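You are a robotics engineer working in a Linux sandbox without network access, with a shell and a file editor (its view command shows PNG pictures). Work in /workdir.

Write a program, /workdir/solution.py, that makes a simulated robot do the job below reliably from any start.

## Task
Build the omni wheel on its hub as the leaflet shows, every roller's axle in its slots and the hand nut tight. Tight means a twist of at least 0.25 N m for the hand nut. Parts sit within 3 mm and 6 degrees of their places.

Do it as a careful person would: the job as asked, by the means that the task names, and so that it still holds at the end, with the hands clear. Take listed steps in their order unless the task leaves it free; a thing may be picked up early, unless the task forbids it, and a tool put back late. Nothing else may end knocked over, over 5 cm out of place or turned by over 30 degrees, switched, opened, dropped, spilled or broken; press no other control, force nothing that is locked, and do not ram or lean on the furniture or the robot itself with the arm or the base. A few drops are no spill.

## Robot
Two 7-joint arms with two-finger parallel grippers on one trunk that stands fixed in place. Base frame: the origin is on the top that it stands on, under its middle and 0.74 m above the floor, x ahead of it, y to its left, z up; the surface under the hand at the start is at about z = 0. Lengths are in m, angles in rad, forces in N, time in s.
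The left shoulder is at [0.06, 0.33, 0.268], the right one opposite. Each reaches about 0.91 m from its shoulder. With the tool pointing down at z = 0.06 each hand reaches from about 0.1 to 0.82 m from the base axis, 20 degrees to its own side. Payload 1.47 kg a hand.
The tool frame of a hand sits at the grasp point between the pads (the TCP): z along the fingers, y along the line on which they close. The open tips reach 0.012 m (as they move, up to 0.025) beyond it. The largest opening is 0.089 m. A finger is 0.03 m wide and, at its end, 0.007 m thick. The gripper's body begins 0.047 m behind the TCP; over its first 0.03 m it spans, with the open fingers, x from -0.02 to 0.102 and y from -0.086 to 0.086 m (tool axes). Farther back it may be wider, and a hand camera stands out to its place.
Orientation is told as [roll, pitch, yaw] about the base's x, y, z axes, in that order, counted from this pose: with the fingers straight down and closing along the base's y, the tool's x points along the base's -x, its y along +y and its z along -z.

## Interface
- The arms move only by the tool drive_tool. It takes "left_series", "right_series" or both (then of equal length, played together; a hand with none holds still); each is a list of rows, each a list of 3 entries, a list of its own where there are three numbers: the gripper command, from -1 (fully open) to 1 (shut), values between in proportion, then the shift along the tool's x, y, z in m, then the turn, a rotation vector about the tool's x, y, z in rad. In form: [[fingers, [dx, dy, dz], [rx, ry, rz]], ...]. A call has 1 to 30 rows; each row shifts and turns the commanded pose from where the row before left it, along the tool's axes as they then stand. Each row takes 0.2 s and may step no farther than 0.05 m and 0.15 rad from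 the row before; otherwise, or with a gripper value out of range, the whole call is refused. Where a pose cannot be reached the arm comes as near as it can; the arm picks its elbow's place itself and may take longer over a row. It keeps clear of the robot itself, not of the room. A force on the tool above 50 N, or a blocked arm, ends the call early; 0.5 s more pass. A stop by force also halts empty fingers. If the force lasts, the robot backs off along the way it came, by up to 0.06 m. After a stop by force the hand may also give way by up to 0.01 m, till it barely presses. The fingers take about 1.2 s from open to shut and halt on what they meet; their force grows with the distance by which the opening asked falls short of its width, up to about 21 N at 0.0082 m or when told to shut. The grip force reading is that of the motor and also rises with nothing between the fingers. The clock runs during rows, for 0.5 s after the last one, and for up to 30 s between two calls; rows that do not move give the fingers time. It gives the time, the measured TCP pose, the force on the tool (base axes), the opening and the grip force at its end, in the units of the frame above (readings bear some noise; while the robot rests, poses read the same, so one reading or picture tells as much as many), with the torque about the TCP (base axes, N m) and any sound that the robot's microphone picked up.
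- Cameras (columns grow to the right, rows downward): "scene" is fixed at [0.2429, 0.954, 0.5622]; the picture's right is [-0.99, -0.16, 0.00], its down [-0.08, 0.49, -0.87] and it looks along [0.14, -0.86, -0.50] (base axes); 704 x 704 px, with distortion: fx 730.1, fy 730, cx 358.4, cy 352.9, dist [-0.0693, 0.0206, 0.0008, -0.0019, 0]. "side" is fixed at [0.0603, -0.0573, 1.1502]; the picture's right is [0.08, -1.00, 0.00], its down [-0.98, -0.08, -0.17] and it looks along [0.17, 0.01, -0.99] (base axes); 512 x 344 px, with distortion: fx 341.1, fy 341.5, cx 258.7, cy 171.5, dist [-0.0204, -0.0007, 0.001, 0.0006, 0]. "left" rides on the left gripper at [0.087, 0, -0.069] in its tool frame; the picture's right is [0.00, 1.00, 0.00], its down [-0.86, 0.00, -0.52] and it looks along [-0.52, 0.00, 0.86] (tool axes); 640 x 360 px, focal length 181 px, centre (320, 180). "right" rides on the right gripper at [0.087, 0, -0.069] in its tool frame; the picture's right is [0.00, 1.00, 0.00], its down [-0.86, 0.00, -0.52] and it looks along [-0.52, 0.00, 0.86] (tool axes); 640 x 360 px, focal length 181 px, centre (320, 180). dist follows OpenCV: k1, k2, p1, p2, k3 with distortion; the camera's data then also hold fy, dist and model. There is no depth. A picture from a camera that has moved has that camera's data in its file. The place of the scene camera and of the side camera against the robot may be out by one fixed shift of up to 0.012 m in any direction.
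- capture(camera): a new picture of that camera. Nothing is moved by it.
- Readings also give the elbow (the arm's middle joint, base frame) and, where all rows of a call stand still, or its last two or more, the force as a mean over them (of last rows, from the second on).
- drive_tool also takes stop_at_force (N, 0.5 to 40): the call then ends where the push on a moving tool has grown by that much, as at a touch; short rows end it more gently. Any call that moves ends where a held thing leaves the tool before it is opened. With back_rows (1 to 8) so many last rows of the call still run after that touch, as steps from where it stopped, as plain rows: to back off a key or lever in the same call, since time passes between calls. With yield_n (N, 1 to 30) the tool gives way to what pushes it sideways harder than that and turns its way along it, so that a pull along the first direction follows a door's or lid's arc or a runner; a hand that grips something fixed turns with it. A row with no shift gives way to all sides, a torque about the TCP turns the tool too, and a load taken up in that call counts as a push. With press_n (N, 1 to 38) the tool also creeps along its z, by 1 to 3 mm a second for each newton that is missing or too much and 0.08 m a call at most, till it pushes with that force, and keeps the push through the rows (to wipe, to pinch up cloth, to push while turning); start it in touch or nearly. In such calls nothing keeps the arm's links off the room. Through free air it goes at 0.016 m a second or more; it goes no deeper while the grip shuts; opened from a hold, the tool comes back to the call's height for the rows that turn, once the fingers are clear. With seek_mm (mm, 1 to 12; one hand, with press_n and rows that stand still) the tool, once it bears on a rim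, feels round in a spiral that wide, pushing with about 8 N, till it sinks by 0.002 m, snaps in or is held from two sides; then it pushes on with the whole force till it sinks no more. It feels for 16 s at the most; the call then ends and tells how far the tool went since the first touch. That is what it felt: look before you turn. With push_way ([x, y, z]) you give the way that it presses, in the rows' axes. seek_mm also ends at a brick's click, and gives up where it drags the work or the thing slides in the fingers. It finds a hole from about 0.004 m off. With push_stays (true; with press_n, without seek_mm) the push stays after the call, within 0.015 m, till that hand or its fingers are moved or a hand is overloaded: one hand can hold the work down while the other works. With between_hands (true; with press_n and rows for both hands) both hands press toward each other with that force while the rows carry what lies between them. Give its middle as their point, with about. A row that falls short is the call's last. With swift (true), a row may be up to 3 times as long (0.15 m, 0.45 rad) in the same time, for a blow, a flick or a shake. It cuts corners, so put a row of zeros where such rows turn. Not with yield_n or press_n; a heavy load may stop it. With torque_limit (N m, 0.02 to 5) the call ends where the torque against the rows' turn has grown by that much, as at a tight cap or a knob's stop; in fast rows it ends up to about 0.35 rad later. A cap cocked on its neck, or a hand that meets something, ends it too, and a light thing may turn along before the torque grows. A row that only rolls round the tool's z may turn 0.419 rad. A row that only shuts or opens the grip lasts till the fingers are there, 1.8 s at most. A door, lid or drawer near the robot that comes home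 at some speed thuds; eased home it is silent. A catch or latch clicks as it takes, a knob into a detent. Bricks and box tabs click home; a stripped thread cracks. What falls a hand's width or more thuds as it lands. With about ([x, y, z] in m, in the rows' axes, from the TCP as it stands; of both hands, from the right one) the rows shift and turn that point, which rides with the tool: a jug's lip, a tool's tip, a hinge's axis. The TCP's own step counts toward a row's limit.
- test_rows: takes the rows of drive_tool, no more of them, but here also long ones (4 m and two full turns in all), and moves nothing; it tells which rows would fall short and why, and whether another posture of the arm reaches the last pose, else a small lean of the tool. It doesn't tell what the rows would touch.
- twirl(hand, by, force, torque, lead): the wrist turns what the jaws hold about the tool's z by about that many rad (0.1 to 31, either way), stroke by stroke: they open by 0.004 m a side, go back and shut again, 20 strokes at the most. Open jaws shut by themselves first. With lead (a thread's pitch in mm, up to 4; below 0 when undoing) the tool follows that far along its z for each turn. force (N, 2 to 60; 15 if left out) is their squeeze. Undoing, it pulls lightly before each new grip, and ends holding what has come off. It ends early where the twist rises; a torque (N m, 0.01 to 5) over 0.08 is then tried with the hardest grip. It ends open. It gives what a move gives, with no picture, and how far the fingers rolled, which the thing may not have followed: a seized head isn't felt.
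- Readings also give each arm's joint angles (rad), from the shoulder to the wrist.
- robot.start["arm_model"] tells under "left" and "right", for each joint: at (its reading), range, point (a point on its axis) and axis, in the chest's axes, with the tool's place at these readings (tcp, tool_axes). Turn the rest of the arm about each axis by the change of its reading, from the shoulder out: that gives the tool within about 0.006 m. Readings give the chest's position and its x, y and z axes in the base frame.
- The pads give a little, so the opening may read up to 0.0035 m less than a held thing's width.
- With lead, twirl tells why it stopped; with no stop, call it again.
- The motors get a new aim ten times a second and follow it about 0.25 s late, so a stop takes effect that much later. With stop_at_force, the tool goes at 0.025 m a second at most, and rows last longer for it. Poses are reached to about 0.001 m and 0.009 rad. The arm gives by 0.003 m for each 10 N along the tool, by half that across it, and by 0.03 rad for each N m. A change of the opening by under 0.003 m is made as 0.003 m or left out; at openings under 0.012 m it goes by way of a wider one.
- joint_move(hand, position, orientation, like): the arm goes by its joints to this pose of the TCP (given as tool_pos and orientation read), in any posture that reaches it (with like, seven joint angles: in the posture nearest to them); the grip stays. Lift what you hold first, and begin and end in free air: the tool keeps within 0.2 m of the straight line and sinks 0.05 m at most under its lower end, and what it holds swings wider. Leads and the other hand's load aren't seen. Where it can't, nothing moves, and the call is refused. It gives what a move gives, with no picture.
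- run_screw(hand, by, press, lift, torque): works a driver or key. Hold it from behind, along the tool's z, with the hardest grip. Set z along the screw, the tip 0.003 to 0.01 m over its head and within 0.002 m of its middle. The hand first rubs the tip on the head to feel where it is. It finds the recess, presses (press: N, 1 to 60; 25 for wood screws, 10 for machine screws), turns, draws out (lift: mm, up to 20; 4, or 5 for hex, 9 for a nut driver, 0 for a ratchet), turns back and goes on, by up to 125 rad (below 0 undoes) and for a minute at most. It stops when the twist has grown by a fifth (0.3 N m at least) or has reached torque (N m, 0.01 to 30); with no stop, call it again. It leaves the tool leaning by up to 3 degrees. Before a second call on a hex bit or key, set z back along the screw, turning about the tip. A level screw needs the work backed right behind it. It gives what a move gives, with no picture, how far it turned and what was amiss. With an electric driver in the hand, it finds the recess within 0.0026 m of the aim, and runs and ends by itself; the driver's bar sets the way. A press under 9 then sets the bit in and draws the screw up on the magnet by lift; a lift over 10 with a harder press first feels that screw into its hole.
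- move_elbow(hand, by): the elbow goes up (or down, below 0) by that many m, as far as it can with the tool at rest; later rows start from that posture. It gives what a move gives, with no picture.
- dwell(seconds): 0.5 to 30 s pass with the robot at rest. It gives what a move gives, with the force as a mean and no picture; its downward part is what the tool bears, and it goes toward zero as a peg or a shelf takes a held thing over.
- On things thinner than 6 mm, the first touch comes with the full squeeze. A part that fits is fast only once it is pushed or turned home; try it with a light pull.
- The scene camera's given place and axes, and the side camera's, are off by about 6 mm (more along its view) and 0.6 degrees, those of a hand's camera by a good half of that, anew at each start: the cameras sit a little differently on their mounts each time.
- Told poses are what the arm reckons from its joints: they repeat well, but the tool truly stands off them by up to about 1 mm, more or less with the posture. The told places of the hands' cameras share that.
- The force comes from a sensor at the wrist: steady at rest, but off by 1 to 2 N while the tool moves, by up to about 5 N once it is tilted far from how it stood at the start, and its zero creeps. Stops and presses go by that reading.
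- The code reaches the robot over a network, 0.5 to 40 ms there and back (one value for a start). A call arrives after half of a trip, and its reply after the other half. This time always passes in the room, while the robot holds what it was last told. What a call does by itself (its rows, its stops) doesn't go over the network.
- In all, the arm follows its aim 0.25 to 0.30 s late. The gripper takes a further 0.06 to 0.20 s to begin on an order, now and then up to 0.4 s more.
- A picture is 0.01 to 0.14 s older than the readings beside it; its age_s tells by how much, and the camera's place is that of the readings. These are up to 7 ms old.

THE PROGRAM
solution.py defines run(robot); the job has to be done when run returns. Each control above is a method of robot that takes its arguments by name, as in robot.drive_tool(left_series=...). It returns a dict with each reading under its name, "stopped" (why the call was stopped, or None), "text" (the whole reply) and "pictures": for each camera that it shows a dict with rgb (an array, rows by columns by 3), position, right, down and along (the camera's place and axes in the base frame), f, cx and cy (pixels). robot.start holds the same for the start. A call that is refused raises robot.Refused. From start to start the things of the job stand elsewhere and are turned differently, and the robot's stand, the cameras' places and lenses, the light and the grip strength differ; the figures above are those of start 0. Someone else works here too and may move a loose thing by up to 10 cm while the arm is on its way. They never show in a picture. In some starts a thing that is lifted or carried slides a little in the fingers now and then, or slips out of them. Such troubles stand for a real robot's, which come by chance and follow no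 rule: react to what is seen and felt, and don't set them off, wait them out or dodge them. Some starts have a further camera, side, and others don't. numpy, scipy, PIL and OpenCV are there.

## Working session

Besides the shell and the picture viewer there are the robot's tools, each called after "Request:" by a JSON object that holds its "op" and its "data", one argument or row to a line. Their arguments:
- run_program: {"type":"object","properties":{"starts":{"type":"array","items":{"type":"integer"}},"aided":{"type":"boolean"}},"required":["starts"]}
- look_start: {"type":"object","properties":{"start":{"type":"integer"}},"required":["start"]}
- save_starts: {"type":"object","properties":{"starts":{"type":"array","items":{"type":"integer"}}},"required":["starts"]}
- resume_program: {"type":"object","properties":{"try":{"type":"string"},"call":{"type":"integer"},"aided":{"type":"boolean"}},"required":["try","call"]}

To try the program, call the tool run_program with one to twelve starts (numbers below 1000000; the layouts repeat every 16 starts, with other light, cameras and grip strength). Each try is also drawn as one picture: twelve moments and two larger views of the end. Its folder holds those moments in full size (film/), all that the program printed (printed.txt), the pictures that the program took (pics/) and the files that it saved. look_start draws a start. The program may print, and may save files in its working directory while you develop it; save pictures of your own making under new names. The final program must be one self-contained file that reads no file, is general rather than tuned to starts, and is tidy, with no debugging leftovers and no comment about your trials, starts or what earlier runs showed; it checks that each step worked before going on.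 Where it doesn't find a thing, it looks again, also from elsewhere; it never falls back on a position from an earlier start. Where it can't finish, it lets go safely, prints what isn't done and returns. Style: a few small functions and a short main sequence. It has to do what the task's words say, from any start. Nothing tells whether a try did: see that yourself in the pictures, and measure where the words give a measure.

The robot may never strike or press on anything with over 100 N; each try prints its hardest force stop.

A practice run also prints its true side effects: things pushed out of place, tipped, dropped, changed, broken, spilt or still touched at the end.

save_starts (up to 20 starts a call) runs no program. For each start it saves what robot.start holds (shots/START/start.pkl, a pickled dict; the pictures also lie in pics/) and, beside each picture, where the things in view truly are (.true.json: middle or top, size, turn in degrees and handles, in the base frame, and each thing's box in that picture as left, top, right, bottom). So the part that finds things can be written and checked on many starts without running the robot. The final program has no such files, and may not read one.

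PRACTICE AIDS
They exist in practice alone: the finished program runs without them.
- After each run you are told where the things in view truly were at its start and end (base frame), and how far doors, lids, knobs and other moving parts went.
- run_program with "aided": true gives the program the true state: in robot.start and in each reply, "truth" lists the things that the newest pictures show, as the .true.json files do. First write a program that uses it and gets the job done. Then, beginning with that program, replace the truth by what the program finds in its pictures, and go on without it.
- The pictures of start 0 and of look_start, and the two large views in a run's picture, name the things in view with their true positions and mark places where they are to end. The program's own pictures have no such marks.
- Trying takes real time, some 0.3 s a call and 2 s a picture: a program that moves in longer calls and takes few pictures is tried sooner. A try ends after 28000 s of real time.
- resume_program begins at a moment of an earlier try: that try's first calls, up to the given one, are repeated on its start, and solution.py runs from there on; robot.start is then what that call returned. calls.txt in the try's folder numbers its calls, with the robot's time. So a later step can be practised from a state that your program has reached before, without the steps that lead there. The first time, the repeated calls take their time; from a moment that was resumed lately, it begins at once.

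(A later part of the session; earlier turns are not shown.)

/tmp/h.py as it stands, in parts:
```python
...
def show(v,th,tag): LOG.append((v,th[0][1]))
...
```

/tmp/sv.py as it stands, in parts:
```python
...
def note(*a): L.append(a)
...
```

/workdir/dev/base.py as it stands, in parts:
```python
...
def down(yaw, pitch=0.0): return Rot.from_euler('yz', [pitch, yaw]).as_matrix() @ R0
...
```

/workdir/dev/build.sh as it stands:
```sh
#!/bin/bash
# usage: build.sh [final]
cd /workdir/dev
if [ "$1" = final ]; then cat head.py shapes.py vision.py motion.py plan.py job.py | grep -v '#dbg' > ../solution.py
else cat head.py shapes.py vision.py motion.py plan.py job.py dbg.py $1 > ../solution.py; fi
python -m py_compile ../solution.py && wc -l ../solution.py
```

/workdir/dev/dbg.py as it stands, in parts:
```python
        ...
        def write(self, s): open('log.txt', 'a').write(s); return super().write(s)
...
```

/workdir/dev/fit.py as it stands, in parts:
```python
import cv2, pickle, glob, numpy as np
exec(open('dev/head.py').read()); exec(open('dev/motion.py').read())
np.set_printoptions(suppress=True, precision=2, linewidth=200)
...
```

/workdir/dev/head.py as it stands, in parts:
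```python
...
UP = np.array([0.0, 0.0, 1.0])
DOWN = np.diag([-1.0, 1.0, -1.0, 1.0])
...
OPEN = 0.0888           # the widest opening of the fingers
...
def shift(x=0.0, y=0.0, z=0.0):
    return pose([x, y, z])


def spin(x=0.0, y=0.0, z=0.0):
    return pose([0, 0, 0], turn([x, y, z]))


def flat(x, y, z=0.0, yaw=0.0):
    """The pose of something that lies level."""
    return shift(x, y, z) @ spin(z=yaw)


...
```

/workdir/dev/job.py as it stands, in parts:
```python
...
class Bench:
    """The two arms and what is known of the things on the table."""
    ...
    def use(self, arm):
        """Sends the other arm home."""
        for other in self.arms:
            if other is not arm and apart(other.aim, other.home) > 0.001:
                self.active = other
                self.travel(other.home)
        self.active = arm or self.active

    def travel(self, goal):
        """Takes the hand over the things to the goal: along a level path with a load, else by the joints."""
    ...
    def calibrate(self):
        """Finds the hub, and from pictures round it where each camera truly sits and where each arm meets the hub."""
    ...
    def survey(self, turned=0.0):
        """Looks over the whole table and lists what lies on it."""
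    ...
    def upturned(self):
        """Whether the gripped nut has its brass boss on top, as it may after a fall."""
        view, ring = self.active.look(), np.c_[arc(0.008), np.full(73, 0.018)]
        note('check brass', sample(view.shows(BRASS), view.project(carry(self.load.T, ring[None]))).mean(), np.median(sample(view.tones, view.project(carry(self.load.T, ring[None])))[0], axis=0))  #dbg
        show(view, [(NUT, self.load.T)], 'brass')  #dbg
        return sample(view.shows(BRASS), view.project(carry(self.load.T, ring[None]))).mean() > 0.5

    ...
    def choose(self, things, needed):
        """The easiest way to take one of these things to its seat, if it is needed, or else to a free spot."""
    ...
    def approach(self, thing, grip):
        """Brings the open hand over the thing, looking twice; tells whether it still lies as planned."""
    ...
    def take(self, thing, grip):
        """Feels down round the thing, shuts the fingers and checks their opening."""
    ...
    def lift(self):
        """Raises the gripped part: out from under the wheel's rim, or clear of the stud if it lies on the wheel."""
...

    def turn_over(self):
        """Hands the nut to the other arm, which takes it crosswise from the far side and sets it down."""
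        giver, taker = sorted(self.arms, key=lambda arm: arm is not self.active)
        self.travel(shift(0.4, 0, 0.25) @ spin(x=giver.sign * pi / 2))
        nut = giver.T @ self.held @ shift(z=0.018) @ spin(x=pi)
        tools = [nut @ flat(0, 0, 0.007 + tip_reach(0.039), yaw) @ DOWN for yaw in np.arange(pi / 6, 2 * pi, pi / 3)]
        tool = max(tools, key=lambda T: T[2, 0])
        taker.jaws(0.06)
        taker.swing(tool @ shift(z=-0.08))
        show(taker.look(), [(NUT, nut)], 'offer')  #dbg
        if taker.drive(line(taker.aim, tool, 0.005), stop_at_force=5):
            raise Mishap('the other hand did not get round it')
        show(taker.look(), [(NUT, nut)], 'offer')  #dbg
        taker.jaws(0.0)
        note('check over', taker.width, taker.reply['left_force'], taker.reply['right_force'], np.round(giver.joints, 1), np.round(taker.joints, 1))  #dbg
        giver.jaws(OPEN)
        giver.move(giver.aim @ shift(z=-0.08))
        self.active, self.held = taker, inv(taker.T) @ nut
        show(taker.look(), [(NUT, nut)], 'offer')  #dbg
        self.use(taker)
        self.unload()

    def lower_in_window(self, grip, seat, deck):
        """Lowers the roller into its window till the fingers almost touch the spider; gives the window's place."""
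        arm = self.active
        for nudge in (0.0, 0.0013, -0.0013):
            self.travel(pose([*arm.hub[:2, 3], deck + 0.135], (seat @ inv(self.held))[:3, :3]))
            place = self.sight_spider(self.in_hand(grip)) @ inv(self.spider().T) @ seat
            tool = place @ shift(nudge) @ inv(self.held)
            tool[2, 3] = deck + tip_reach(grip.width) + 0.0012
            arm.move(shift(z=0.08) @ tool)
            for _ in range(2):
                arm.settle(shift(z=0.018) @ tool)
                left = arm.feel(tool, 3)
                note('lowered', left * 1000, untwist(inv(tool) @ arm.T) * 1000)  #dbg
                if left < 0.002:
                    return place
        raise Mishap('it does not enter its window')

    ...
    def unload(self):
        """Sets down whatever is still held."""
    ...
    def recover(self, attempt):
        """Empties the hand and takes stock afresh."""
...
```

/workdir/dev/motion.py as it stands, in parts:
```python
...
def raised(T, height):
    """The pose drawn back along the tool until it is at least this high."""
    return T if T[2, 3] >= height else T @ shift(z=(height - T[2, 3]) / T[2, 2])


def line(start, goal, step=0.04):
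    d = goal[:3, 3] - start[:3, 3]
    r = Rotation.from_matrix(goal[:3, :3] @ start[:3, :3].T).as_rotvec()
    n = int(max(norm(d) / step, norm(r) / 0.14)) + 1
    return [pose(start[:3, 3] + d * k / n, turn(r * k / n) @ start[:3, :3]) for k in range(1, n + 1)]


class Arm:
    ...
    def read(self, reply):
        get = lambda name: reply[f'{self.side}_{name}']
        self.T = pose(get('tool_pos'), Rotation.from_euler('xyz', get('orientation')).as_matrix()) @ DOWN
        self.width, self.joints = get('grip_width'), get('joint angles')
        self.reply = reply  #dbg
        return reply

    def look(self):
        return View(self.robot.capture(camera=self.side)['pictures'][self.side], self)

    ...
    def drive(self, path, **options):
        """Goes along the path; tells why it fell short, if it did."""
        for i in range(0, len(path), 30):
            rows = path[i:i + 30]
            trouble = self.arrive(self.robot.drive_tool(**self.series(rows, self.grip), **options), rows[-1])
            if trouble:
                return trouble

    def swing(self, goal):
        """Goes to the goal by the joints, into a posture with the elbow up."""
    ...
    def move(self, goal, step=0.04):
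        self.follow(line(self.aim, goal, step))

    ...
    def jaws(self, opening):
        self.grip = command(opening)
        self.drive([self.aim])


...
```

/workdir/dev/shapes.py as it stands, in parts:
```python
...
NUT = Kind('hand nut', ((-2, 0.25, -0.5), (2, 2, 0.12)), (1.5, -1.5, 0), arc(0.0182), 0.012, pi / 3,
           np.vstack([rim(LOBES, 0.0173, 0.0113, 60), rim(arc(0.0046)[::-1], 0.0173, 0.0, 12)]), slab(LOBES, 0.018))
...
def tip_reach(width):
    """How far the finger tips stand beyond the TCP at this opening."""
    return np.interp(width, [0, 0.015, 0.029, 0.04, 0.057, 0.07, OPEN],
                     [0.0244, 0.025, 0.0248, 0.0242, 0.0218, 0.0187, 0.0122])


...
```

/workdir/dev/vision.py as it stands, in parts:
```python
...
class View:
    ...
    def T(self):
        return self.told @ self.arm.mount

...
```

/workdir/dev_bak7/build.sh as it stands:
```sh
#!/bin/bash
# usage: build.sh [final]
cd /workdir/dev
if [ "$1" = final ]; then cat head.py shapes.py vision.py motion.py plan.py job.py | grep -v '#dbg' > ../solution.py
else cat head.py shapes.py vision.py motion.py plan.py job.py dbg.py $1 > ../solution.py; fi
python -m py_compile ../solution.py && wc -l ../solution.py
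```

Request:
{"op": "resume_program", "data": {
  "try": "runs/033_start12",
  "call": 152
}}

```text
start 12: the program ran to its end; ended at 211 s after 5 calls; force stops 0; side effects: wh nut is still touched; picture: runs/035_start12/film.png
truly, at the start (base frame, m): lower spider middle [0.123, 0.188, 0.005], turned 122.0 degrees; double spider middle [0.414, 0.319, 0.013], turned -86.0 degrees; top spider middle [0.455, 0.492, 0.008], turned 123.0 degrees; wheel roller middle [0.293, 0.278, 0.014], turned 62.0 degrees; wheel roller middle [0.536, 0.054, 0.014], turned 153.0 degrees; wheel roller middle [0.502, -0.043, 0.014], turned -131.0 degrees; wheel roller middle [0.58, -0.117, 0.014], turned 124.0 degrees; wheel roller middle [0.237, -0.278, 0.014], turned 1.0 degrees; wheel roller middle [0.238, 0.036, 0.014], turned 89.0 degrees; wheel roller middle [0.492, -0.167, 0.014], turned 58.0 degrees; wheel roller middle [0.439, 0.072, 0.014], turned 48.0 degrees; thick washer middle [0.5, 0.14, 0.005], turned -88.0 degrees; hand nut middle [0.433, 0.161, 0.009], turned 68.0 degrees; wheel hub middle [0.295, 0.15, 0.062], turned -90.0 degrees; wheel leaflet middle [0.703, 0.191, 0.133], turned -92.0 degrees; tennis ball middle [0.159, 0.446, 0.037], turned 92.0 degrees
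truly, at the end (base frame, m): lower spider middle [0.123, 0.188, 0.005], turned 122.0 degrees; double spider middle [0.414, 0.319, 0.013], turned -86.0 degrees; top spider middle [0.455, 0.492, 0.008], turned 123.0 degrees; wheel roller middle [0.293, 0.278, 0.014], turned 62.0 degrees; wheel roller middle [0.536, 0.054, 0.014], turned 153.0 degrees; wheel roller middle [0.502, -0.043, 0.014], turned -131.0 degrees; wheel roller middle [0.58, -0.117, 0.014], turned 124.0 degrees; wheel roller middle [0.237, -0.278, 0.014], turned 1.0 degrees; wheel roller middle [0.238, 0.036, 0.014], turned 89.0 degrees; wheel roller middle [0.492, -0.167, 0.014], turned 58.0 degrees; wheel roller middle [0.439, 0.072, 0.014], turned 48.0 degrees; thick washer middle [0.5, 0.14, 0.005], turned -88.0 degrees; hand nut middle [0.4, 0.1, 0.137], turned 140.0 degrees; wheel hub middle [0.295, 0.15, 0.062], turned -90.0 degrees; wheel leaflet middle [0.703, 0.191, 0.133], turned -92.0 degrees; tennis ball middle [0.159, 0.446, 0.037], turned 92.0 degrees
R turn None 0.0392
R shift None 0.0392 (219.7 -42.2 159.7 y30)
R more None 0.0392
R more None 0.0392
R more None 0.0392
```

```bash
cd /workdir && python - <<'E'
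def sub(f,a,b):
    s=open(f).read(); assert s.count(a)==1,(f,a,s.count(a)); open(f,'w').write(s.replace(a,b))
sub('dev/motion.py','''    """The pose drawn back along the tool until it is at least this high."""
    return T if T[2, 3] >= height else T @ shift(z=(height - T[2, 3]) / T[2, 2])
''','''    """The pose drawn back along the tool, or upward if that lies flat, until it is at least this high."""
    way = -T[:3, 2] if T[2, 2] < -0.5 else UP
    return shift(*way * max(0.0, height - T[2, 3]) / way[2]) @ T
''')
s=open('dev/job.py').read()
a=s.index('    def turn_over(self):'); b=s.index('    def lower_in_window')
s=s[:a]+'''    def turn_over(self):
        """Offers the nut to the other hand, which takes it crosswise from the far side, and sets it down."""
        holder, other = sorted(self.arms, key=lambda arm: arm is not self.active)
        self.travel(shift(0.4, 0, 0.22) @ spin(x=holder.sign * pi / 2))
        nut = holder.T @ self.held @ shift(z=0.018) @ spin(x=pi)
        tools = [nut @ flat(0, 0, 0.007 + tip_reach(0.039), yaw) @ DOWN for yaw in np.arange(pi / 6, 2 * pi, pi / 3)]
        tool = max(tools, key=lambda T: T[2, 0])
        other.jaws(0.06)
        other.swing(tool @ shift(z=-0.08))
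        stopped = other.drive(line(other.aim, tool, 0.005), stop_at_force=5)
        other.jaws(0.0)
        note('check over', other.width, other.reply['left_force'], other.reply['right_force'], np.round(holder.joints, 1), np.round(other.joints, 1))  #dbg
        show(other.look(), [(NUT, nut)], 'offer')  #dbg
        if not stopped and other.width > 0.033:
            holder, other = other, holder
            self.active, self.held = holder, inv(holder.T) @ nut
        other.jaws(OPEN)
        other.move(other.aim @ shift(z=-0.08))
        self.use(holder)
        self.unload()

'''+s[b:]
open('dev/job.py','w').write(s)
E
cat > dev/x5.py <<'E'
# experiment: turn the nut over several times
def _run(robot):
    bench = Bench(robot); bench.use(None); bench.calibrate(); bench.survey()
    out = []
    for k in range(6):
        try:
            thing = next((t for t in bench.loose if t.kind is NUT), None)
            if thing is None: break
            for _ in range(3):
                thing, grip, target, final = bench.choose([thing], False)
                if bench.approach(thing, grip): break
            bench.take(thing, grip); up = bench.upturned(); bench.lift()
            side = bench.active.side; out.append(side[0] + ('U' if up else 'n'))
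            bench.turn_over()
        except (Mishap, robot.Refused) as e:
            out.append('FAIL ' + str(e)[:60]); bench.recover(1)
    print('R', ' '.join(out))
    bench.use(None)
E
dev/build.sh x5.py
```

```text
1328 ../solution.py
```

Request:
{"op": "run_program", "data": {
  "starts": [2,4,6,7,9,10,13,14,15,12],
  "aided": false
}}

```text
start 2: the program ran to its end; ended at 413 s after 275 calls; force stops 0; side effects: none; picture: runs/036_start2/film.png
truly, at the start (base frame, m): lower spider middle [0.128, 0.158, 0.005], turned 141.0 degrees; double spider middle [0.414, 0.159, 0.013], turned -99.0 degrees; top spider middle [0.439, 0.414, 0.008], turned -99.0 degrees; wheel roller middle [0.195, -0.11, 0.014], turned 55.0 degrees; wheel roller middle [0.114, -0.229, 0.014], turned 125.0 degrees; wheel roller middle [0.543, -0.255, 0.014], turned -99.0 degrees; wheel roller middle [0.4, -0.283, 0.018], turned 171.0 degrees; wheel roller middle [0.239, -0.037, 0.014], turned 120.0 degrees; wheel roller middle [0.246, -0.379, 0.014], turned -122.0 degrees; wheel roller middle [0.561, -0.052, 0.014], turned -157.0 degrees; wheel roller middle [0.352, -0.02, 0.014], turned -82.0 degrees; thick washer middle [0.42, 0.034, 0.005], turned 166.0 degrees; hand nut middle [0.551, 0.199, 0.009], turned -36.0 degrees; wheel hub middle [0.295, 0.05, 0.062], turned -90.0 degrees; tennis ball middle [0.289, 0.367, 0.037], turned 112.0 degrees; small green dish middle [0.289, 0.367, 0.01], turned -68.0 degrees
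truly, at the end (base frame, m): lower spider middle [0.128, 0.158, 0.005], turned 141.0 degrees; double spider middle [0.414, 0.159, 0.013], turned -99.0 degrees; top spider middle [0.439, 0.414, 0.008], turned -99.0 degrees; wheel roller middle [0.195, -0.11, 0.014], turned 55.0 degrees; wheel roller middle [0.114, -0.229, 0.014], turned 125.0 degrees; wheel roller middle [0.543, -0.255, 0.014], turned -99.0 degrees; wheel roller middle [0.4, -0.283, 0.018], turned 171.0 degrees; wheel roller middle [0.239, -0.037, 0.014], turned 120.0 degrees; wheel roller middle [0.246, -0.379, 0.014], turned -122.0 degrees; wheel roller middle [0.561, -0.052, 0.014], turned -157.0 degrees; wheel roller middle [0.352, -0.02, 0.014], turned -82.0 degrees; thick washer middle [0.42, 0.034, 0.005], turned 166.0 degrees; hand nut middle [0.18, 0.019, 0.009], turned 120.0 degrees; tennis ball middle [0.289, 0.367, 0.037], turned 112.0 degrees; small green dish middle [0.289, 0.367, 0.01], turned -68.0 degrees
R ln rU ln rU ln rU

start 4: the program ran to its end; ended at 410 s after 272 calls; force stops 0; side effects: none; picture: runs/036_start4/film.png
truly, at the start (base frame, m): lower spider middle [0.182, 0.184, 0.005], turned -142.0 degrees; double spider middle [0.383, 0.226, 0.013], turned -20.0 degrees; top spider middle [0.371, 0.491, 0.008], turned -145.0 degrees; wheel roller middle [0.061, 0.094, 0.014], turned 31.0 degrees; wheel roller middle [0.357, -0.272, 0.022], turned 116.0 degrees; wheel roller middle [0.369, -0.06, 0.016], turned -3.0 degrees; wheel roller middle [0.197, -0.274, 0.014], turned 63.0 degrees; wheel roller middle [0.496, -0.294, 0.014], turned 51.0 degrees; wheel roller middle [0.321, -0.046, 0.014], turned -129.0 degrees; wheel roller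 middle [0.071, -0.076, 0.014], turned 73.0 degrees; wheel roller middle [0.368, 0.073, 0.014], turned -161.0 degrees; thick washer middle [0.116, 0.017, 0.005], turned 91.0 degrees; hand nut middle [0.453, 0.01, 0.009], turned 26.0 degrees; wheel hub middle [0.245, 0.05, 0.062], turned -90.0 degrees; wheel leaflet middle [0.631, 0.061, 0.133], turned -89.0 degrees; tennis ball middle [0.188, 0.378, 0.037], turned 66.0 degrees
truly, at the end (base frame, m): lower spider middle [0.182, 0.184, 0.005], turned -142.0 degrees; double spider middle [0.383, 0.226, 0.013], turned -20.0 degrees; top spider middle [0.371, 0.491, 0.008], turned -145.0 degrees; wheel roller middle [0.061, 0.094, 0.014], turned 31.0 degrees; wheel roller middle [0.357, -0.272, 0.022], turned 116.0 degrees; wheel roller middle [0.369, -0.06, 0.016], turned -3.0 degrees; wheel roller middle [0.197, -0.274, 0.014], turned 63.0 degrees; wheel roller middle [0.496, -0.294, 0.014], turned 51.0 degrees; wheel roller middle [0.321, -0.046, 0.014], turned -129.0 degrees; wheel roller middle [0.071, -0.076, 0.014], turned 73.0 degrees; wheel roller middle [0.368, 0.073, 0.014], turned -161.0 degrees; thick washer middle [0.116, 0.017, 0.005], turned 91.0 degrees; hand nut middle [0.46, 0.0, 0.009], turned 0.0 degrees; tennis ball middle [0.188, 0.378, 0.037], turned 66.0 degrees; small green dish middle [0.188, 0.378, 0.01], turned -114.0 degrees
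R ln rU ln rU ln rU

start 6: the program ran to its end; ended at 278 s after 251 calls; force stops 0; side effects: none; picture: runs/036_start6/film.png
truly, at the start (base frame, m): lower spider middle [0.059, 0.147, 0.005], turned 43.0 degrees; double spider middle [0.411, 0.277, 0.013], turned -165.0 degrees; top spider middle [0.372, 0.509, 0.008], turned 164.0 degrees; wheel roller middle [0.175, -0.034, 0.014], turned -6.0 degrees; wheel roller middle [0.467, 0.133, 0.014], turned -153.0 degrees; wheel roller middle [0.303, -0.134, 0.018], turned 77.0 degrees; wheel roller middle [0.263, -0.267, 0.015], turned -32.0 degrees; wheel roller middle [0.447, -0.121, 0.014], turned 71.0 degrees; wheel roller middle [0.357, 0.039, 0.014], turned 138.0 degrees; wheel roller middle [0.488, -0.013, 0.014], turned -37.0 degrees; wheel roller middle [0.152, 0.031, 0.014], turned -96.0 degrees; thick washer middle [0.357, 0.162, 0.005], turned -7.0 degrees; hand nut middle [0.254, 0.019, 0.009], turned -61.0 degrees; wheel hub middle [0.245, 0.1, 0.062], turned -90.0 degrees; wheel leaflet middle [0.648, 0.142, 0.133], turned -86.0 degrees
truly, at the end (base frame, m): lower spider middle [0.059, 0.147, 0.005], turned 43.0 degrees; double spider middle [0.411, 0.277, 0.013], turned -165.0 degrees; top spider middle [0.372, 0.509, 0.008], turned 164.0 degrees; wheel roller middle [0.175, -0.034, 0.014], turned -6.0 degrees; wheel roller middle [0.467, 0.133, 0.014], turned -153.0 degrees; wheel roller middle [0.303, -0.134, 0.018], turned 77.0 degrees; wheel roller middle [0.263, -0.267, 0.015], turned -32.0 degrees; wheel roller middle [0.447, -0.121, 0.014], turned 71.0 degrees; wheel roller middle [0.357, 0.039, 0.014], turned 138.0 degrees; wheel roller middle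 [0.488, -0.013, 0.014], turned -37.0 degrees; wheel roller middle [0.152, 0.031, 0.014], turned -96.0 degrees; thick washer middle [0.357, 0.162, 0.005], turned -7.0 degrees; hand nut middle [0.439, 0.041, 0.009], turned 120.0 degrees; tennis ball middle [0.128, 0.444, 0.037], turned 82.0 degrees; small green dish middle [0.128, 0.444, 0.01], turned -98.0 degrees
R ln FAIL it is not where it was

start 7: the program ran to its end; ended at 371 s after 301 calls; force stops 0; side effects: none; picture: runs/036_start7/film.png
truly, at the start (base frame, m): lower spider middle [0.222, 0.222, 0.005], turned 69.0 degrees; double spider middle [0.383, 0.219, 0.013], turned -84.0 degrees; top spider middle [0.523, 0.445, 0.008], turned 70.0 degrees; wheel roller middle [0.405, -0.306, 0.017], turned -166.0 degrees; wheel roller middle [0.151, 0.002, 0.014], turned -45.0 degrees; wheel roller middle [0.179, -0.244, 0.014], turned 129.0 degrees; wheel roller middle [0.537, -0.118, 0.014], turned -94.0 degrees; wheel roller middle [0.426, 0.052, 0.014], turned -25.0 degrees; wheel roller middle [0.145, -0.154, 0.014], turned 172.0 degrees; wheel roller middle [0.562, -0.302, 0.014], turned 48.0 degrees; wheel roller middle [0.418, -0.371, 0.014], turned -76.0 degrees; thick washer middle [0.559, -0.219, 0.005], turned 6.0 degrees; hand nut middle [0.499, 0.027, 0.009], turned 86.0 degrees; wheel hub middle [0.295, 0.05, 0.062], turned -90.0 degrees; wheel leaflet middle [0.69, 0.088, 0.133], turned -91.0 degrees
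truly, at the end (base frame, m): lower spider middle [0.222, 0.222, 0.005], turned 69.0 degrees; double spider middle [0.383, 0.219, 0.013], turned -84.0 degrees; top spider middle [0.523, 0.445, 0.008], turned 70.0 degrees; wheel roller middle [0.405, -0.306, 0.017], turned -166.0 degrees; wheel roller middle [0.151, 0.002, 0.014], turned -45.0 degrees; wheel roller middle [0.179, -0.244, 0.014], turned 129.0 degrees; wheel roller middle [0.537, -0.118, 0.014], turned -94.0 degrees; wheel roller middle [0.426, 0.052, 0.014], turned -25.0 degrees; wheel roller middle [0.145, -0.154, 0.014], turned 172.0 degrees; wheel roller middle [0.562, -0.302, 0.014], turned 48.0 degrees; wheel roller middle [0.418, -0.371, 0.014], turned -76.0 degrees; thick washer middle [0.559, -0.219, 0.005], turned 6.0 degrees; hand nut middle [0.481, 0.0, 0.009], turned 0.0 degrees; tennis ball middle [0.231, 0.388, 0.037], turned 97.0 degrees; small green dish middle [0.231, 0.388, 0.01], turned -83.0 degrees
R ln rU ln FAIL it is not where it was

start 9: the program ran to its end; ended at 435 s after 289 calls; force stops 0; side effects: none; picture: runs/036_start9/film.png
truly, at the start (base frame, m): lower spider middle [0.24, 0.16, 0.005], turned 3.0 degrees; double spider middle [0.417, 0.243, 0.013], turned -59.0 degrees; top spider middle [0.416, 0.475, 0.008], turned -160.0 degrees; wheel roller middle [0.142, -0.253, 0.014], turned -147.0 degrees; wheel roller middle [0.479, 0.107, 0.014], turned 98.0 degrees; wheel roller middle [0.555, -0.241, 0.014], turned 102.0 degrees; wheel roller middle [0.545, -0.151, 0.014], turned -132.0 degrees; wheel roller middle [0.433, 0.022, 0.014], turned 55.0 degrees; wheel roller middle [0.143, -0.052, 0.014], turned -41.0 degrees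; wheel roller middle [0.254, -0.048, 0.014], turned -135.0 degrees; wheel roller middle [0.544, 0.034, 0.014], turned 92.0 degrees; thick washer middle [0.19, 0.046, 0.005], turned 132.0 degrees; hand nut middle [0.306, -0.38, 0.009], turned -47.0 degrees; wheel leaflet middle [0.698, 0.023, 0.133], turned -89.0 degrees; wheel hub middle [0.295, 0.05, 0.062], turned -90.0 degrees
truly, at the end (base frame, m): lower spider middle [0.24, 0.16, 0.005], turned 3.0 degrees; double spider middle [0.417, 0.243, 0.013], turned -59.0 degrees; top spider middle [0.416, 0.475, 0.008], turned -160.0 degrees; wheel roller middle [0.142, -0.253, 0.014], turned -147.0 degrees; wheel roller middle [0.479, 0.107, 0.014], turned 98.0 degrees; wheel roller middle [0.555, -0.241, 0.014], turned 102.0 degrees; wheel roller middle [0.545, -0.151, 0.014], turned -132.0 degrees; wheel roller middle [0.433, 0.022, 0.014], turned 55.0 degrees; wheel roller middle [0.143, -0.052, 0.014], turned -41.0 degrees; wheel roller middle [0.254, -0.048, 0.014], turned -135.0 degrees; wheel roller middle [0.544, 0.034, 0.014], turned 92.0 degrees; thick washer middle [0.19, 0.046, 0.005], turned 132.0 degrees; hand nut middle [0.199, -0.1, 0.009], turned 180.0 degrees; tennis ball middle [0.253, 0.349, 0.037], turned 60.0 degrees; small green dish middle [0.253, 0.349, 0.01], turned -120.0 degrees
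R rn lU rn lU rn lU

start 10: the program ran to its end; ended at 426 s after 277 calls; force stops 0; side effects: none; picture: runs/036_start10/film.png
truly, at the start (base frame, m): lower spider middle [0.192, 0.171, 0.005], turned -100.0 degrees; double spider middle [0.443, 0.123, 0.013], turned -103.0 degrees; top spider middle [0.412, 0.411, 0.008], turned 161.0 degrees; wheel roller middle [0.231, -0.056, 0.014], turned 99.0 degrees; wheel roller middle [0.17, 0.012, 0.014], turned -58.0 degrees; wheel roller middle [0.408, -0.4, 0.014], turned -82.0 degrees; wheel roller middle [0.314, -0.353, 0.014], turned -150.0 degrees; wheel roller middle [0.218, -0.128, 0.014], turned 77.0 degrees; wheel roller middle [0.444, 0.0, 0.014], turned -92.0 degrees; wheel roller middle [0.544, -0.181, 0.014], turned 153.0 degrees; wheel roller middle [0.145, -0.193, 0.014], turned 29.0 degrees; thick washer middle [0.314, 0.131, 0.005], turned -84.0 degrees; hand nut middle [0.52, -0.017, 0.009], turned 36.0 degrees; wheel hub middle [0.295, 0.05, 0.062], turned -90.0 degrees; wheel leaflet middle [0.696, 0.049, 0.133], turned -89.0 degrees
truly, at the end (base frame, m): lower spider middle [0.192, 0.171, 0.005], turned -100.0 degrees; double spider middle [0.443, 0.123, 0.013], turned -103.0 degrees; top spider middle [0.412, 0.411, 0.008], turned 161.0 degrees; wheel roller middle [0.231, -0.056, 0.014], turned 99.0 degrees; wheel roller middle [0.17, 0.012, 0.014], turned -58.0 degrees; wheel roller middle [0.408, -0.4, 0.014], turned -82.0 degrees; wheel roller middle [0.314, -0.353, 0.014], turned -150.0 degrees; wheel roller middle [0.218, -0.128, 0.014], turned 77.0 degrees; wheel roller middle [0.444, 0.0, 0.014], turned -92.0 degrees; wheel roller middle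 [0.544, -0.181, 0.014], turned 153.0 degrees; wheel roller middle [0.145, -0.193, 0.014], turned 29.0 degrees; thick washer middle [0.314, 0.131, 0.005], turned -84.0 degrees; hand nut middle [0.499, -0.061, 0.009], turned 60.0 degrees; tennis ball middle [0.225, 0.404, 0.037], turned 58.0 degrees; small green dish middle [0.225, 0.404, 0.01], turned -122.0 degrees
R ln rU ln rU ln rU

start 13: the program ran to its end; ended at 423 s after 298 calls; force stops 0; side effects: none; picture: runs/036_start13/film.png
truly, at the start (base frame, m): lower spider middle [0.151, 0.147, 0.005], turned 24.0 degrees; double spider middle [0.485, 0.089, 0.013], turned -148.0 degrees; top spider middle [0.409, 0.285, 0.008], turned 88.0 degrees; wheel roller middle [0.337, 0.074, 0.014], turned -4.0 degrees; wheel roller middle [0.509, -0.303, 0.014], turned 82.0 degrees; wheel roller middle [0.425, -0.06, 0.014], turned -32.0 degrees; wheel roller middle [0.165, -0.154, 0.014], turned -30.0 degrees; wheel roller middle [0.269, -0.287, 0.015], turned -80.0 degrees; wheel roller middle [0.233, -0.15, 0.014], turned 171.0 degrees; wheel roller middle [0.3, -0.512, 0.014], turned 122.0 degrees; wheel roller middle [0.346, -0.285, 0.018], turned 104.0 degrees; thick washer middle [0.206, -0.029, 0.005], turned 80.0 degrees; hand nut middle [0.286, 0.16, 0.009], turned -7.0 degrees; wheel hub middle [0.295, -0.05, 0.062], turned -90.0 degrees; wheel leaflet middle [0.695, -0.022, 0.133], turned -87.0 degrees; tennis ball middle [0.215, 0.289, 0.037], turned 97.0 degrees
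truly, at the end (base frame, m): lower spider middle [0.151, 0.147, 0.005], turned 24.0 degrees; double spider middle [0.485, 0.089, 0.013], turned -148.0 degrees; top spider middle [0.409, 0.285, 0.008], turned 88.0 degrees; wheel roller middle [0.337, 0.074, 0.014], turned -4.0 degrees; wheel roller middle [0.509, -0.303, 0.014], turned 82.0 degrees; wheel roller middle [0.425, -0.06, 0.014], turned -32.0 degrees; wheel roller middle [0.165, -0.154, 0.014], turned -30.0 degrees; wheel roller middle [0.269, -0.287, 0.015], turned -80.0 degrees; wheel roller middle [0.233, -0.15, 0.014], turned 171.0 degrees; wheel roller middle [0.3, -0.512, 0.014], turned 122.0 degrees; wheel roller middle [0.346, -0.285, 0.018], turned 104.0 degrees; thick washer middle [0.206, -0.029, 0.005], turned 80.0 degrees; hand nut middle [0.261, 0.079, 0.009], turned 60.0 degrees; tennis ball middle [0.215, 0.289, 0.037], turned 97.0 degrees; small green dish middle [0.215, 0.289, 0.01], turned -83.0 degrees
R ln FAIL the fingers missed it lU rn lU rn

start 14: the program ran to its end; ended at 405 s after 271 calls; force stops 0; side effects: none; picture: runs/036_start14/film.png
truly, at the start (base frame, m): lower spider middle [0.284, 0.244, 0.005], turned 16.0 degrees; double spider middle [0.459, 0.248, 0.013], turned -103.0 degrees; top spider middle [0.455, 0.441, 0.008], turned -36.0 degrees; wheel roller middle [0.29, -0.007, 0.015], turned -19.0 degrees; wheel roller middle [0.156, 0.088, 0.014], turned -95.0 degrees; wheel roller middle [0.223, -0.112, 0.014], turned -71.0 degrees; wheel roller middle [0.363, -0.022, 0.018], turned 77.0 degrees; wheel roller middle [0.474, 0.114, 0.014], turned 162.0 degrees; wheel roller middle [0.505, -0.078, 0.014], turned 103.0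 degrees; wheel roller middle [0.123, -0.229, 0.014], turned -5.0 degrees; wheel roller middle [0.463, -0.21, 0.014], turned -10.0 degrees; thick washer middle [0.502, 0.037, 0.005], turned 101.0 degrees; hand nut middle [0.393, 0.054, 0.009], turned 154.0 degrees; wheel hub middle [0.295, 0.1, 0.062], turned -90.0 degrees; wheel leaflet middle [0.676, 0.063, 0.133], turned -88.0 degrees
truly, at the end (base frame, m): lower spider middle [0.284, 0.244, 0.005], turned 16.0 degrees; double spider middle [0.459, 0.248, 0.013], turned -103.0 degrees; top spider middle [0.455, 0.441, 0.008], turned -36.0 degrees; wheel roller middle [0.29, -0.007, 0.015], turned -19.0 degrees; wheel roller middle [0.156, 0.088, 0.014], turned -95.0 degrees; wheel roller middle [0.223, -0.112, 0.014], turned -71.0 degrees; wheel roller middle [0.363, -0.022, 0.018], turned 77.0 degrees; wheel roller middle [0.474, 0.114, 0.014], turned 162.0 degrees; wheel roller middle [0.505, -0.078, 0.014], turned 103.0 degrees; wheel roller middle [0.123, -0.229, 0.014], turned -5.0 degrees; wheel roller middle [0.463, -0.21, 0.014], turned -10.0 degrees; thick washer middle [0.502, 0.037, 0.005], turned 101.0 degrees; hand nut middle [0.421, 0.039, 0.009], turned -180.0 degrees; tennis ball middle [0.188, 0.436, 0.037], turned 76.0 degrees; small green dish middle [0.188, 0.436, 0.01], turned -104.0 degrees
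R ln rU ln rU ln rU

start 15: the program ran to its end; ended at 414 s after 271 calls; force stops 0; side effects: none; picture: runs/036_start15/film.png
truly, at the start (base frame, m): lower spider middle [0.153, 0.195, 0.005], turned -142.0 degrees; double spider middle [0.428, 0.239, 0.013], turned 159.0 degrees; top spider middle [0.405, 0.42, 0.008], turned 148.0 degrees; wheel roller middle [0.567, -0.236, 0.014], turned 130.0 degrees; wheel roller middle [0.368, -0.023, 0.014], turned 19.0 degrees; wheel roller middle [0.119, -0.091, 0.014], turned -140.0 degrees; wheel roller middle [0.179, -0.007, 0.014], turned 84.0 degrees; wheel roller middle [0.448, -0.049, 0.014], turned 15.0 degrees; wheel roller middle [0.202, -0.222, 0.014], turned 156.0 degrees; wheel roller middle [0.295, -0.377, 0.014], turned -48.0 degrees; wheel roller middle [0.314, -0.125, 0.018], turned -72.0 degrees; thick washer middle [0.554, 0.096, 0.005], turned 120.0 degrees; hand nut middle [0.384, 0.081, 0.009], turned -114.0 degrees; wheel hub middle [0.295, 0.05, 0.062], turned -90.0 degrees; wheel leaflet middle [0.703, 0.068, 0.133], turned -91.0 degrees
truly, at the end (base frame, m): lower spider middle [0.153, 0.195, 0.005], turned -142.0 degrees; double spider middle [0.428, 0.239, 0.013], turned 159.0 degrees; top spider middle [0.405, 0.42, 0.008], turned 148.0 degrees; wheel roller middle [0.567, -0.236, 0.014], turned 130.0 degrees; wheel roller middle [0.368, -0.023, 0.014], turned 19.0 degrees; wheel roller middle [0.119, -0.091, 0.014], turned -140.0 degrees; wheel roller middle [0.179, -0.007, 0.014], turned 84.0 degrees; wheel roller middle [0.448, -0.049, 0.014], turned 15.0 degrees; wheel roller middle [0.202, -0.222, 0.014], turned 156.0 degrees; wheel roller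 middle [0.295, -0.377, 0.014], turned -48.0 degrees; wheel roller middle [0.314, -0.125, 0.018], turned -72.0 degrees; thick washer middle [0.554, 0.096, 0.005], turned 120.0 degrees; hand nut middle [0.42, 0.04, 0.009], turned 120.0 degrees; tennis ball middle [0.197, 0.411, 0.037], turned 72.0 degrees; small green dish middle [0.197, 0.411, 0.01], turned -108.0 degrees
R ln rU ln rU ln rU

start 12: the program ran to its end; ended at 419 s after 269 calls; force stops 0; side effects: none; picture: runs/036_start12/film.png
truly, at the start (base frame, m): lower spider middle [0.123, 0.188, 0.005], turned 122.0 degrees; double spider middle [0.414, 0.319, 0.013], turned -86.0 degrees; top spider middle [0.455, 0.492, 0.008], turned 123.0 degrees; wheel roller middle [0.293, 0.278, 0.014], turned 62.0 degrees; wheel roller middle [0.536, 0.054, 0.014], turned 153.0 degrees; wheel roller middle [0.502, -0.043, 0.014], turned -131.0 degrees; wheel roller middle [0.58, -0.117, 0.014], turned 124.0 degrees; wheel roller middle [0.237, -0.278, 0.014], turned 1.0 degrees; wheel roller middle [0.238, 0.036, 0.014], turned 89.0 degrees; wheel roller middle [0.492, -0.167, 0.014], turned 58.0 degrees; wheel roller middle [0.439, 0.072, 0.014], turned 48.0 degrees; thick washer middle [0.5, 0.14, 0.005], turned -88.0 degrees; hand nut middle [0.433, 0.161, 0.009], turned 68.0 degrees; wheel hub middle [0.295, 0.15, 0.062], turned -90.0 degrees; wheel leaflet middle [0.703, 0.191, 0.133], turned -92.0 degrees; tennis ball middle [0.159, 0.446, 0.037], turned 92.0 degrees
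truly, at the end (base frame, m): lower spider middle [0.123, 0.188, 0.005], turned 122.0 degrees; double spider middle [0.414, 0.319, 0.013], turned -86.0 degrees; top spider middle [0.455, 0.492, 0.008], turned 123.0 degrees; wheel roller middle [0.293, 0.278, 0.014], turned 62.0 degrees; wheel roller middle [0.536, 0.054, 0.014], turned 153.0 degrees; wheel roller middle [0.502, -0.043, 0.014], turned -131.0 degrees; wheel roller middle [0.58, -0.117, 0.014], turned 124.0 degrees; wheel roller middle [0.237, -0.278, 0.014], turned 1.0 degrees; wheel roller middle [0.238, 0.036, 0.014], turned 89.0 degrees; wheel roller middle [0.492, -0.167, 0.014], turned 58.0 degrees; wheel roller middle [0.439, 0.072, 0.014], turned 48.0 degrees; thick washer middle [0.5, 0.14, 0.005], turned -88.0 degrees; hand nut middle [0.221, -0.04, 0.009], turned -120.0 degrees; tennis ball middle [0.159, 0.446, 0.037], turned 92.0 degrees; small green dish middle [0.159, 0.446, 0.01], turned -88.0 degrees
R ln rU ln rU ln rU
```

```bash
cd /workdir; for s in 6 7 13; do echo == $s; grep -v '^test\|^calib\|^check over' runs/036_start$s/log.txt | grep -v 'find [^h]' | sed 's/  */ /g' | cut -c1-130 | tail -n +2 | grep -B3 -A6 'lost\|find hand\|grasp 0.0349 0.0[^3]\|grasp 0.0349 0.039' | head -24; done; ls runs/036_start{6,7,13}/ov/*.jpg | grep -v again | xargs -n1 basename | tr '\n' ' '
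```

```text
== 6
PLAN hand nut left 7.1 (254.4 19.3 -0.0 y-1) [ 0. -0.01 -0.03 0. 0. -1.05] 0.035 0.049 spot (440.0 40.0 0.0 y0) [ 0.37 -1.03 0.03 
again (255.0 19.4 0.0 y-1) [ 0.59 0.13 0. 0. -0. -8.4 ] 1.0
again (255.1 19.4 0.0 y-1) [ 0.04 -0. 0. 0. -0. 3.54] 0.0191
find hand nut [(0.88, '(229.2 13.6 -0.0 y-0)')]
PLAN hand nut left 6.8 (229.2 13.6 -0.0 y-0) [ 0. 0. -0.03 0. 0. -1.05] 0.035 0.049 spot (440.0 40.0 0.0 y0) [ 0.36 -1.08 0.03 2.1
again (225.3 12.8 -0.0 y-0) [-3.91 -0.74 0. 0. -0. -3.38] 1.0
again (225.3 13.1 0.0 y-0) [-0.02 0.21 0. 0. 0. 2.52] 0.9626
grasp 0.0349 0.0339 (225.1 13.0 28.4 y-120) [-0.16 -0.05 -0.08]
check brass 0.0 [-1.52 0.87 0.21]
stopped stopped in row 12 (right hand): the force on the tool changed by as much as was asked; the commanded pose now (440.4 40.4 
PLAN hand nut right 7.4 (440.0 40.0 0.0 y60) [ 0. 0. -0.03 0. 0. -1.05] 0.035 0.049 spot (440.0 40.0 0.0 y60) [ 0.53 0.77 0.03 4.9
again (439.9 40.8 -0.0 y60) [ 0.68 0.5 -0. -0. 0. -0.47] 0.8833
again (439.8 40.8 -0.0 y61) [-0.07 0.05 -0. -0. -0. 22.83] 0.0774
find hand nut [(0.21, '(441.2 36.8 -0.0 y-0)')]
find hand nut [(0.19, '(442.5 43.0 -0.0 y3)')]
hunt hand nut 0.0 (382.9 62.6 45.4 y-137) [ 0.65 -0.33 0.68]
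hunt hand nut 0.0 (435.8 -10.8 123.7 y-125) [ 0.52 -0.41 0.74]
hunt hand nut -0.0 (249.8 526.0 118.2 y-105) [ 0.69 -0.47 0.55]
R ln FAIL it is not where it was
== 7
PLAN hand nut right 7.4 (480.0 0.0 0.0 y60) [ 0. 0. -0.03 0. 0. -1.05] 0.035 0.049 spot (480.0 0.0 0.0 y60) [ 0.53 0.67 0.03 4.85 
again (480.0 0.3 -0.0 y60) [ 0.3 0.16 -0. -0. 0. -1.2 ] 0.9592
again (480.0 0.3 -0.0 y60) [-0.04 0.03 -0. -0. 0. 9.37] 0.2524
find hand nut [(0.24, '(481.0 -2.1 -0.0 y-0)')]
find hand nut [(0.21, '(481.1 -1.2 -0.0 y61)')]
hunt hand nut -0.0 (417.2 -8.3 67.4 y70) [ 0.89 -0.18 0.42]
hunt hand nut 0.0 (469.4 -58.0 48.2 y46) [-0.04 0.8 0.6 ]
hunt hand nut -0.0 (361.0 386.9 122.3 y-68) [0.65 0.05 0.76]
R ln rU ln FAIL it is not where it was
== 13
PLAN hand nut right 7.4 (260.0 80.0 0.0 y60) [ 0. 0. -0.03 0. 0. -1.05] 0.035 0.049 spot (260.0 80.0 0.0 y60) [ 0.46 1.12 0.03 5.3
again (260.5 81.6 -0.0 y53) [ 1.63 0.39 -0. -0. 0. -115.41] 0.8523
again (260.6 81.4 -0.0 y53) [ -0.09 -0.18 -0. -0. -0. -12.11] 0.5119
grasp 0.0349 0.0 (260.8 81.1 28.2 y-67) [ 0.24 -0.32 -0.28]
find hand nut [(0.34, '(284.0 140.0 -0.0 y48)')]
PLAN hand nut left 7.4 (284.0 140.0 -0.0 y48) [ 0. 0. -0.03 0. 0. -1.05] 0.035 0.049 spot (260.0 80.0 0.0 y0) [ 0.29 -0.7 0.03 2.5
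again (284.8 140.4 -0.0 y49) [ 0.9 -0.28 -0. -0. 0. 15.41] 0.8698
again (284.8 139.8 -0.0 y49) [-0.51 -0.42 -0. 0. 0. 3.3 ] 0.6702
grasp 0.0349 0.034 (284.9 140.1 29.0 y-71) [0.14 0.32 0.52]
check brass 1.0 [-0.05 0.03 0.61]
stopped stopped in row 12 (right hand): the force on the tool changed by as much as was asked; the commanded pose now (260.6 80.3 
003_brass.jpg 004_offer.jpg 009_brass.jpg 010_offer.jpg 013_brass.jpg 014_offer.jpg 017_brass.jpg 018_offer.jpg 021_brass.jpg 022_offer.jpg 002_lost.jpg 005_brass.jpg 006_offer.jpg 008_lost.jpg 009_hunt.jpg 010_hunt.jpg 011_hunt.jpg 003_brass.jpg 004_offer.jpg 007_brass.jpg 008_offer.jpg 011_brass.jpg 012_offer.jpg 014_lost.jpg 015_hunt.jpg 016_hunt.jpg 017_hunt.jpg 
```

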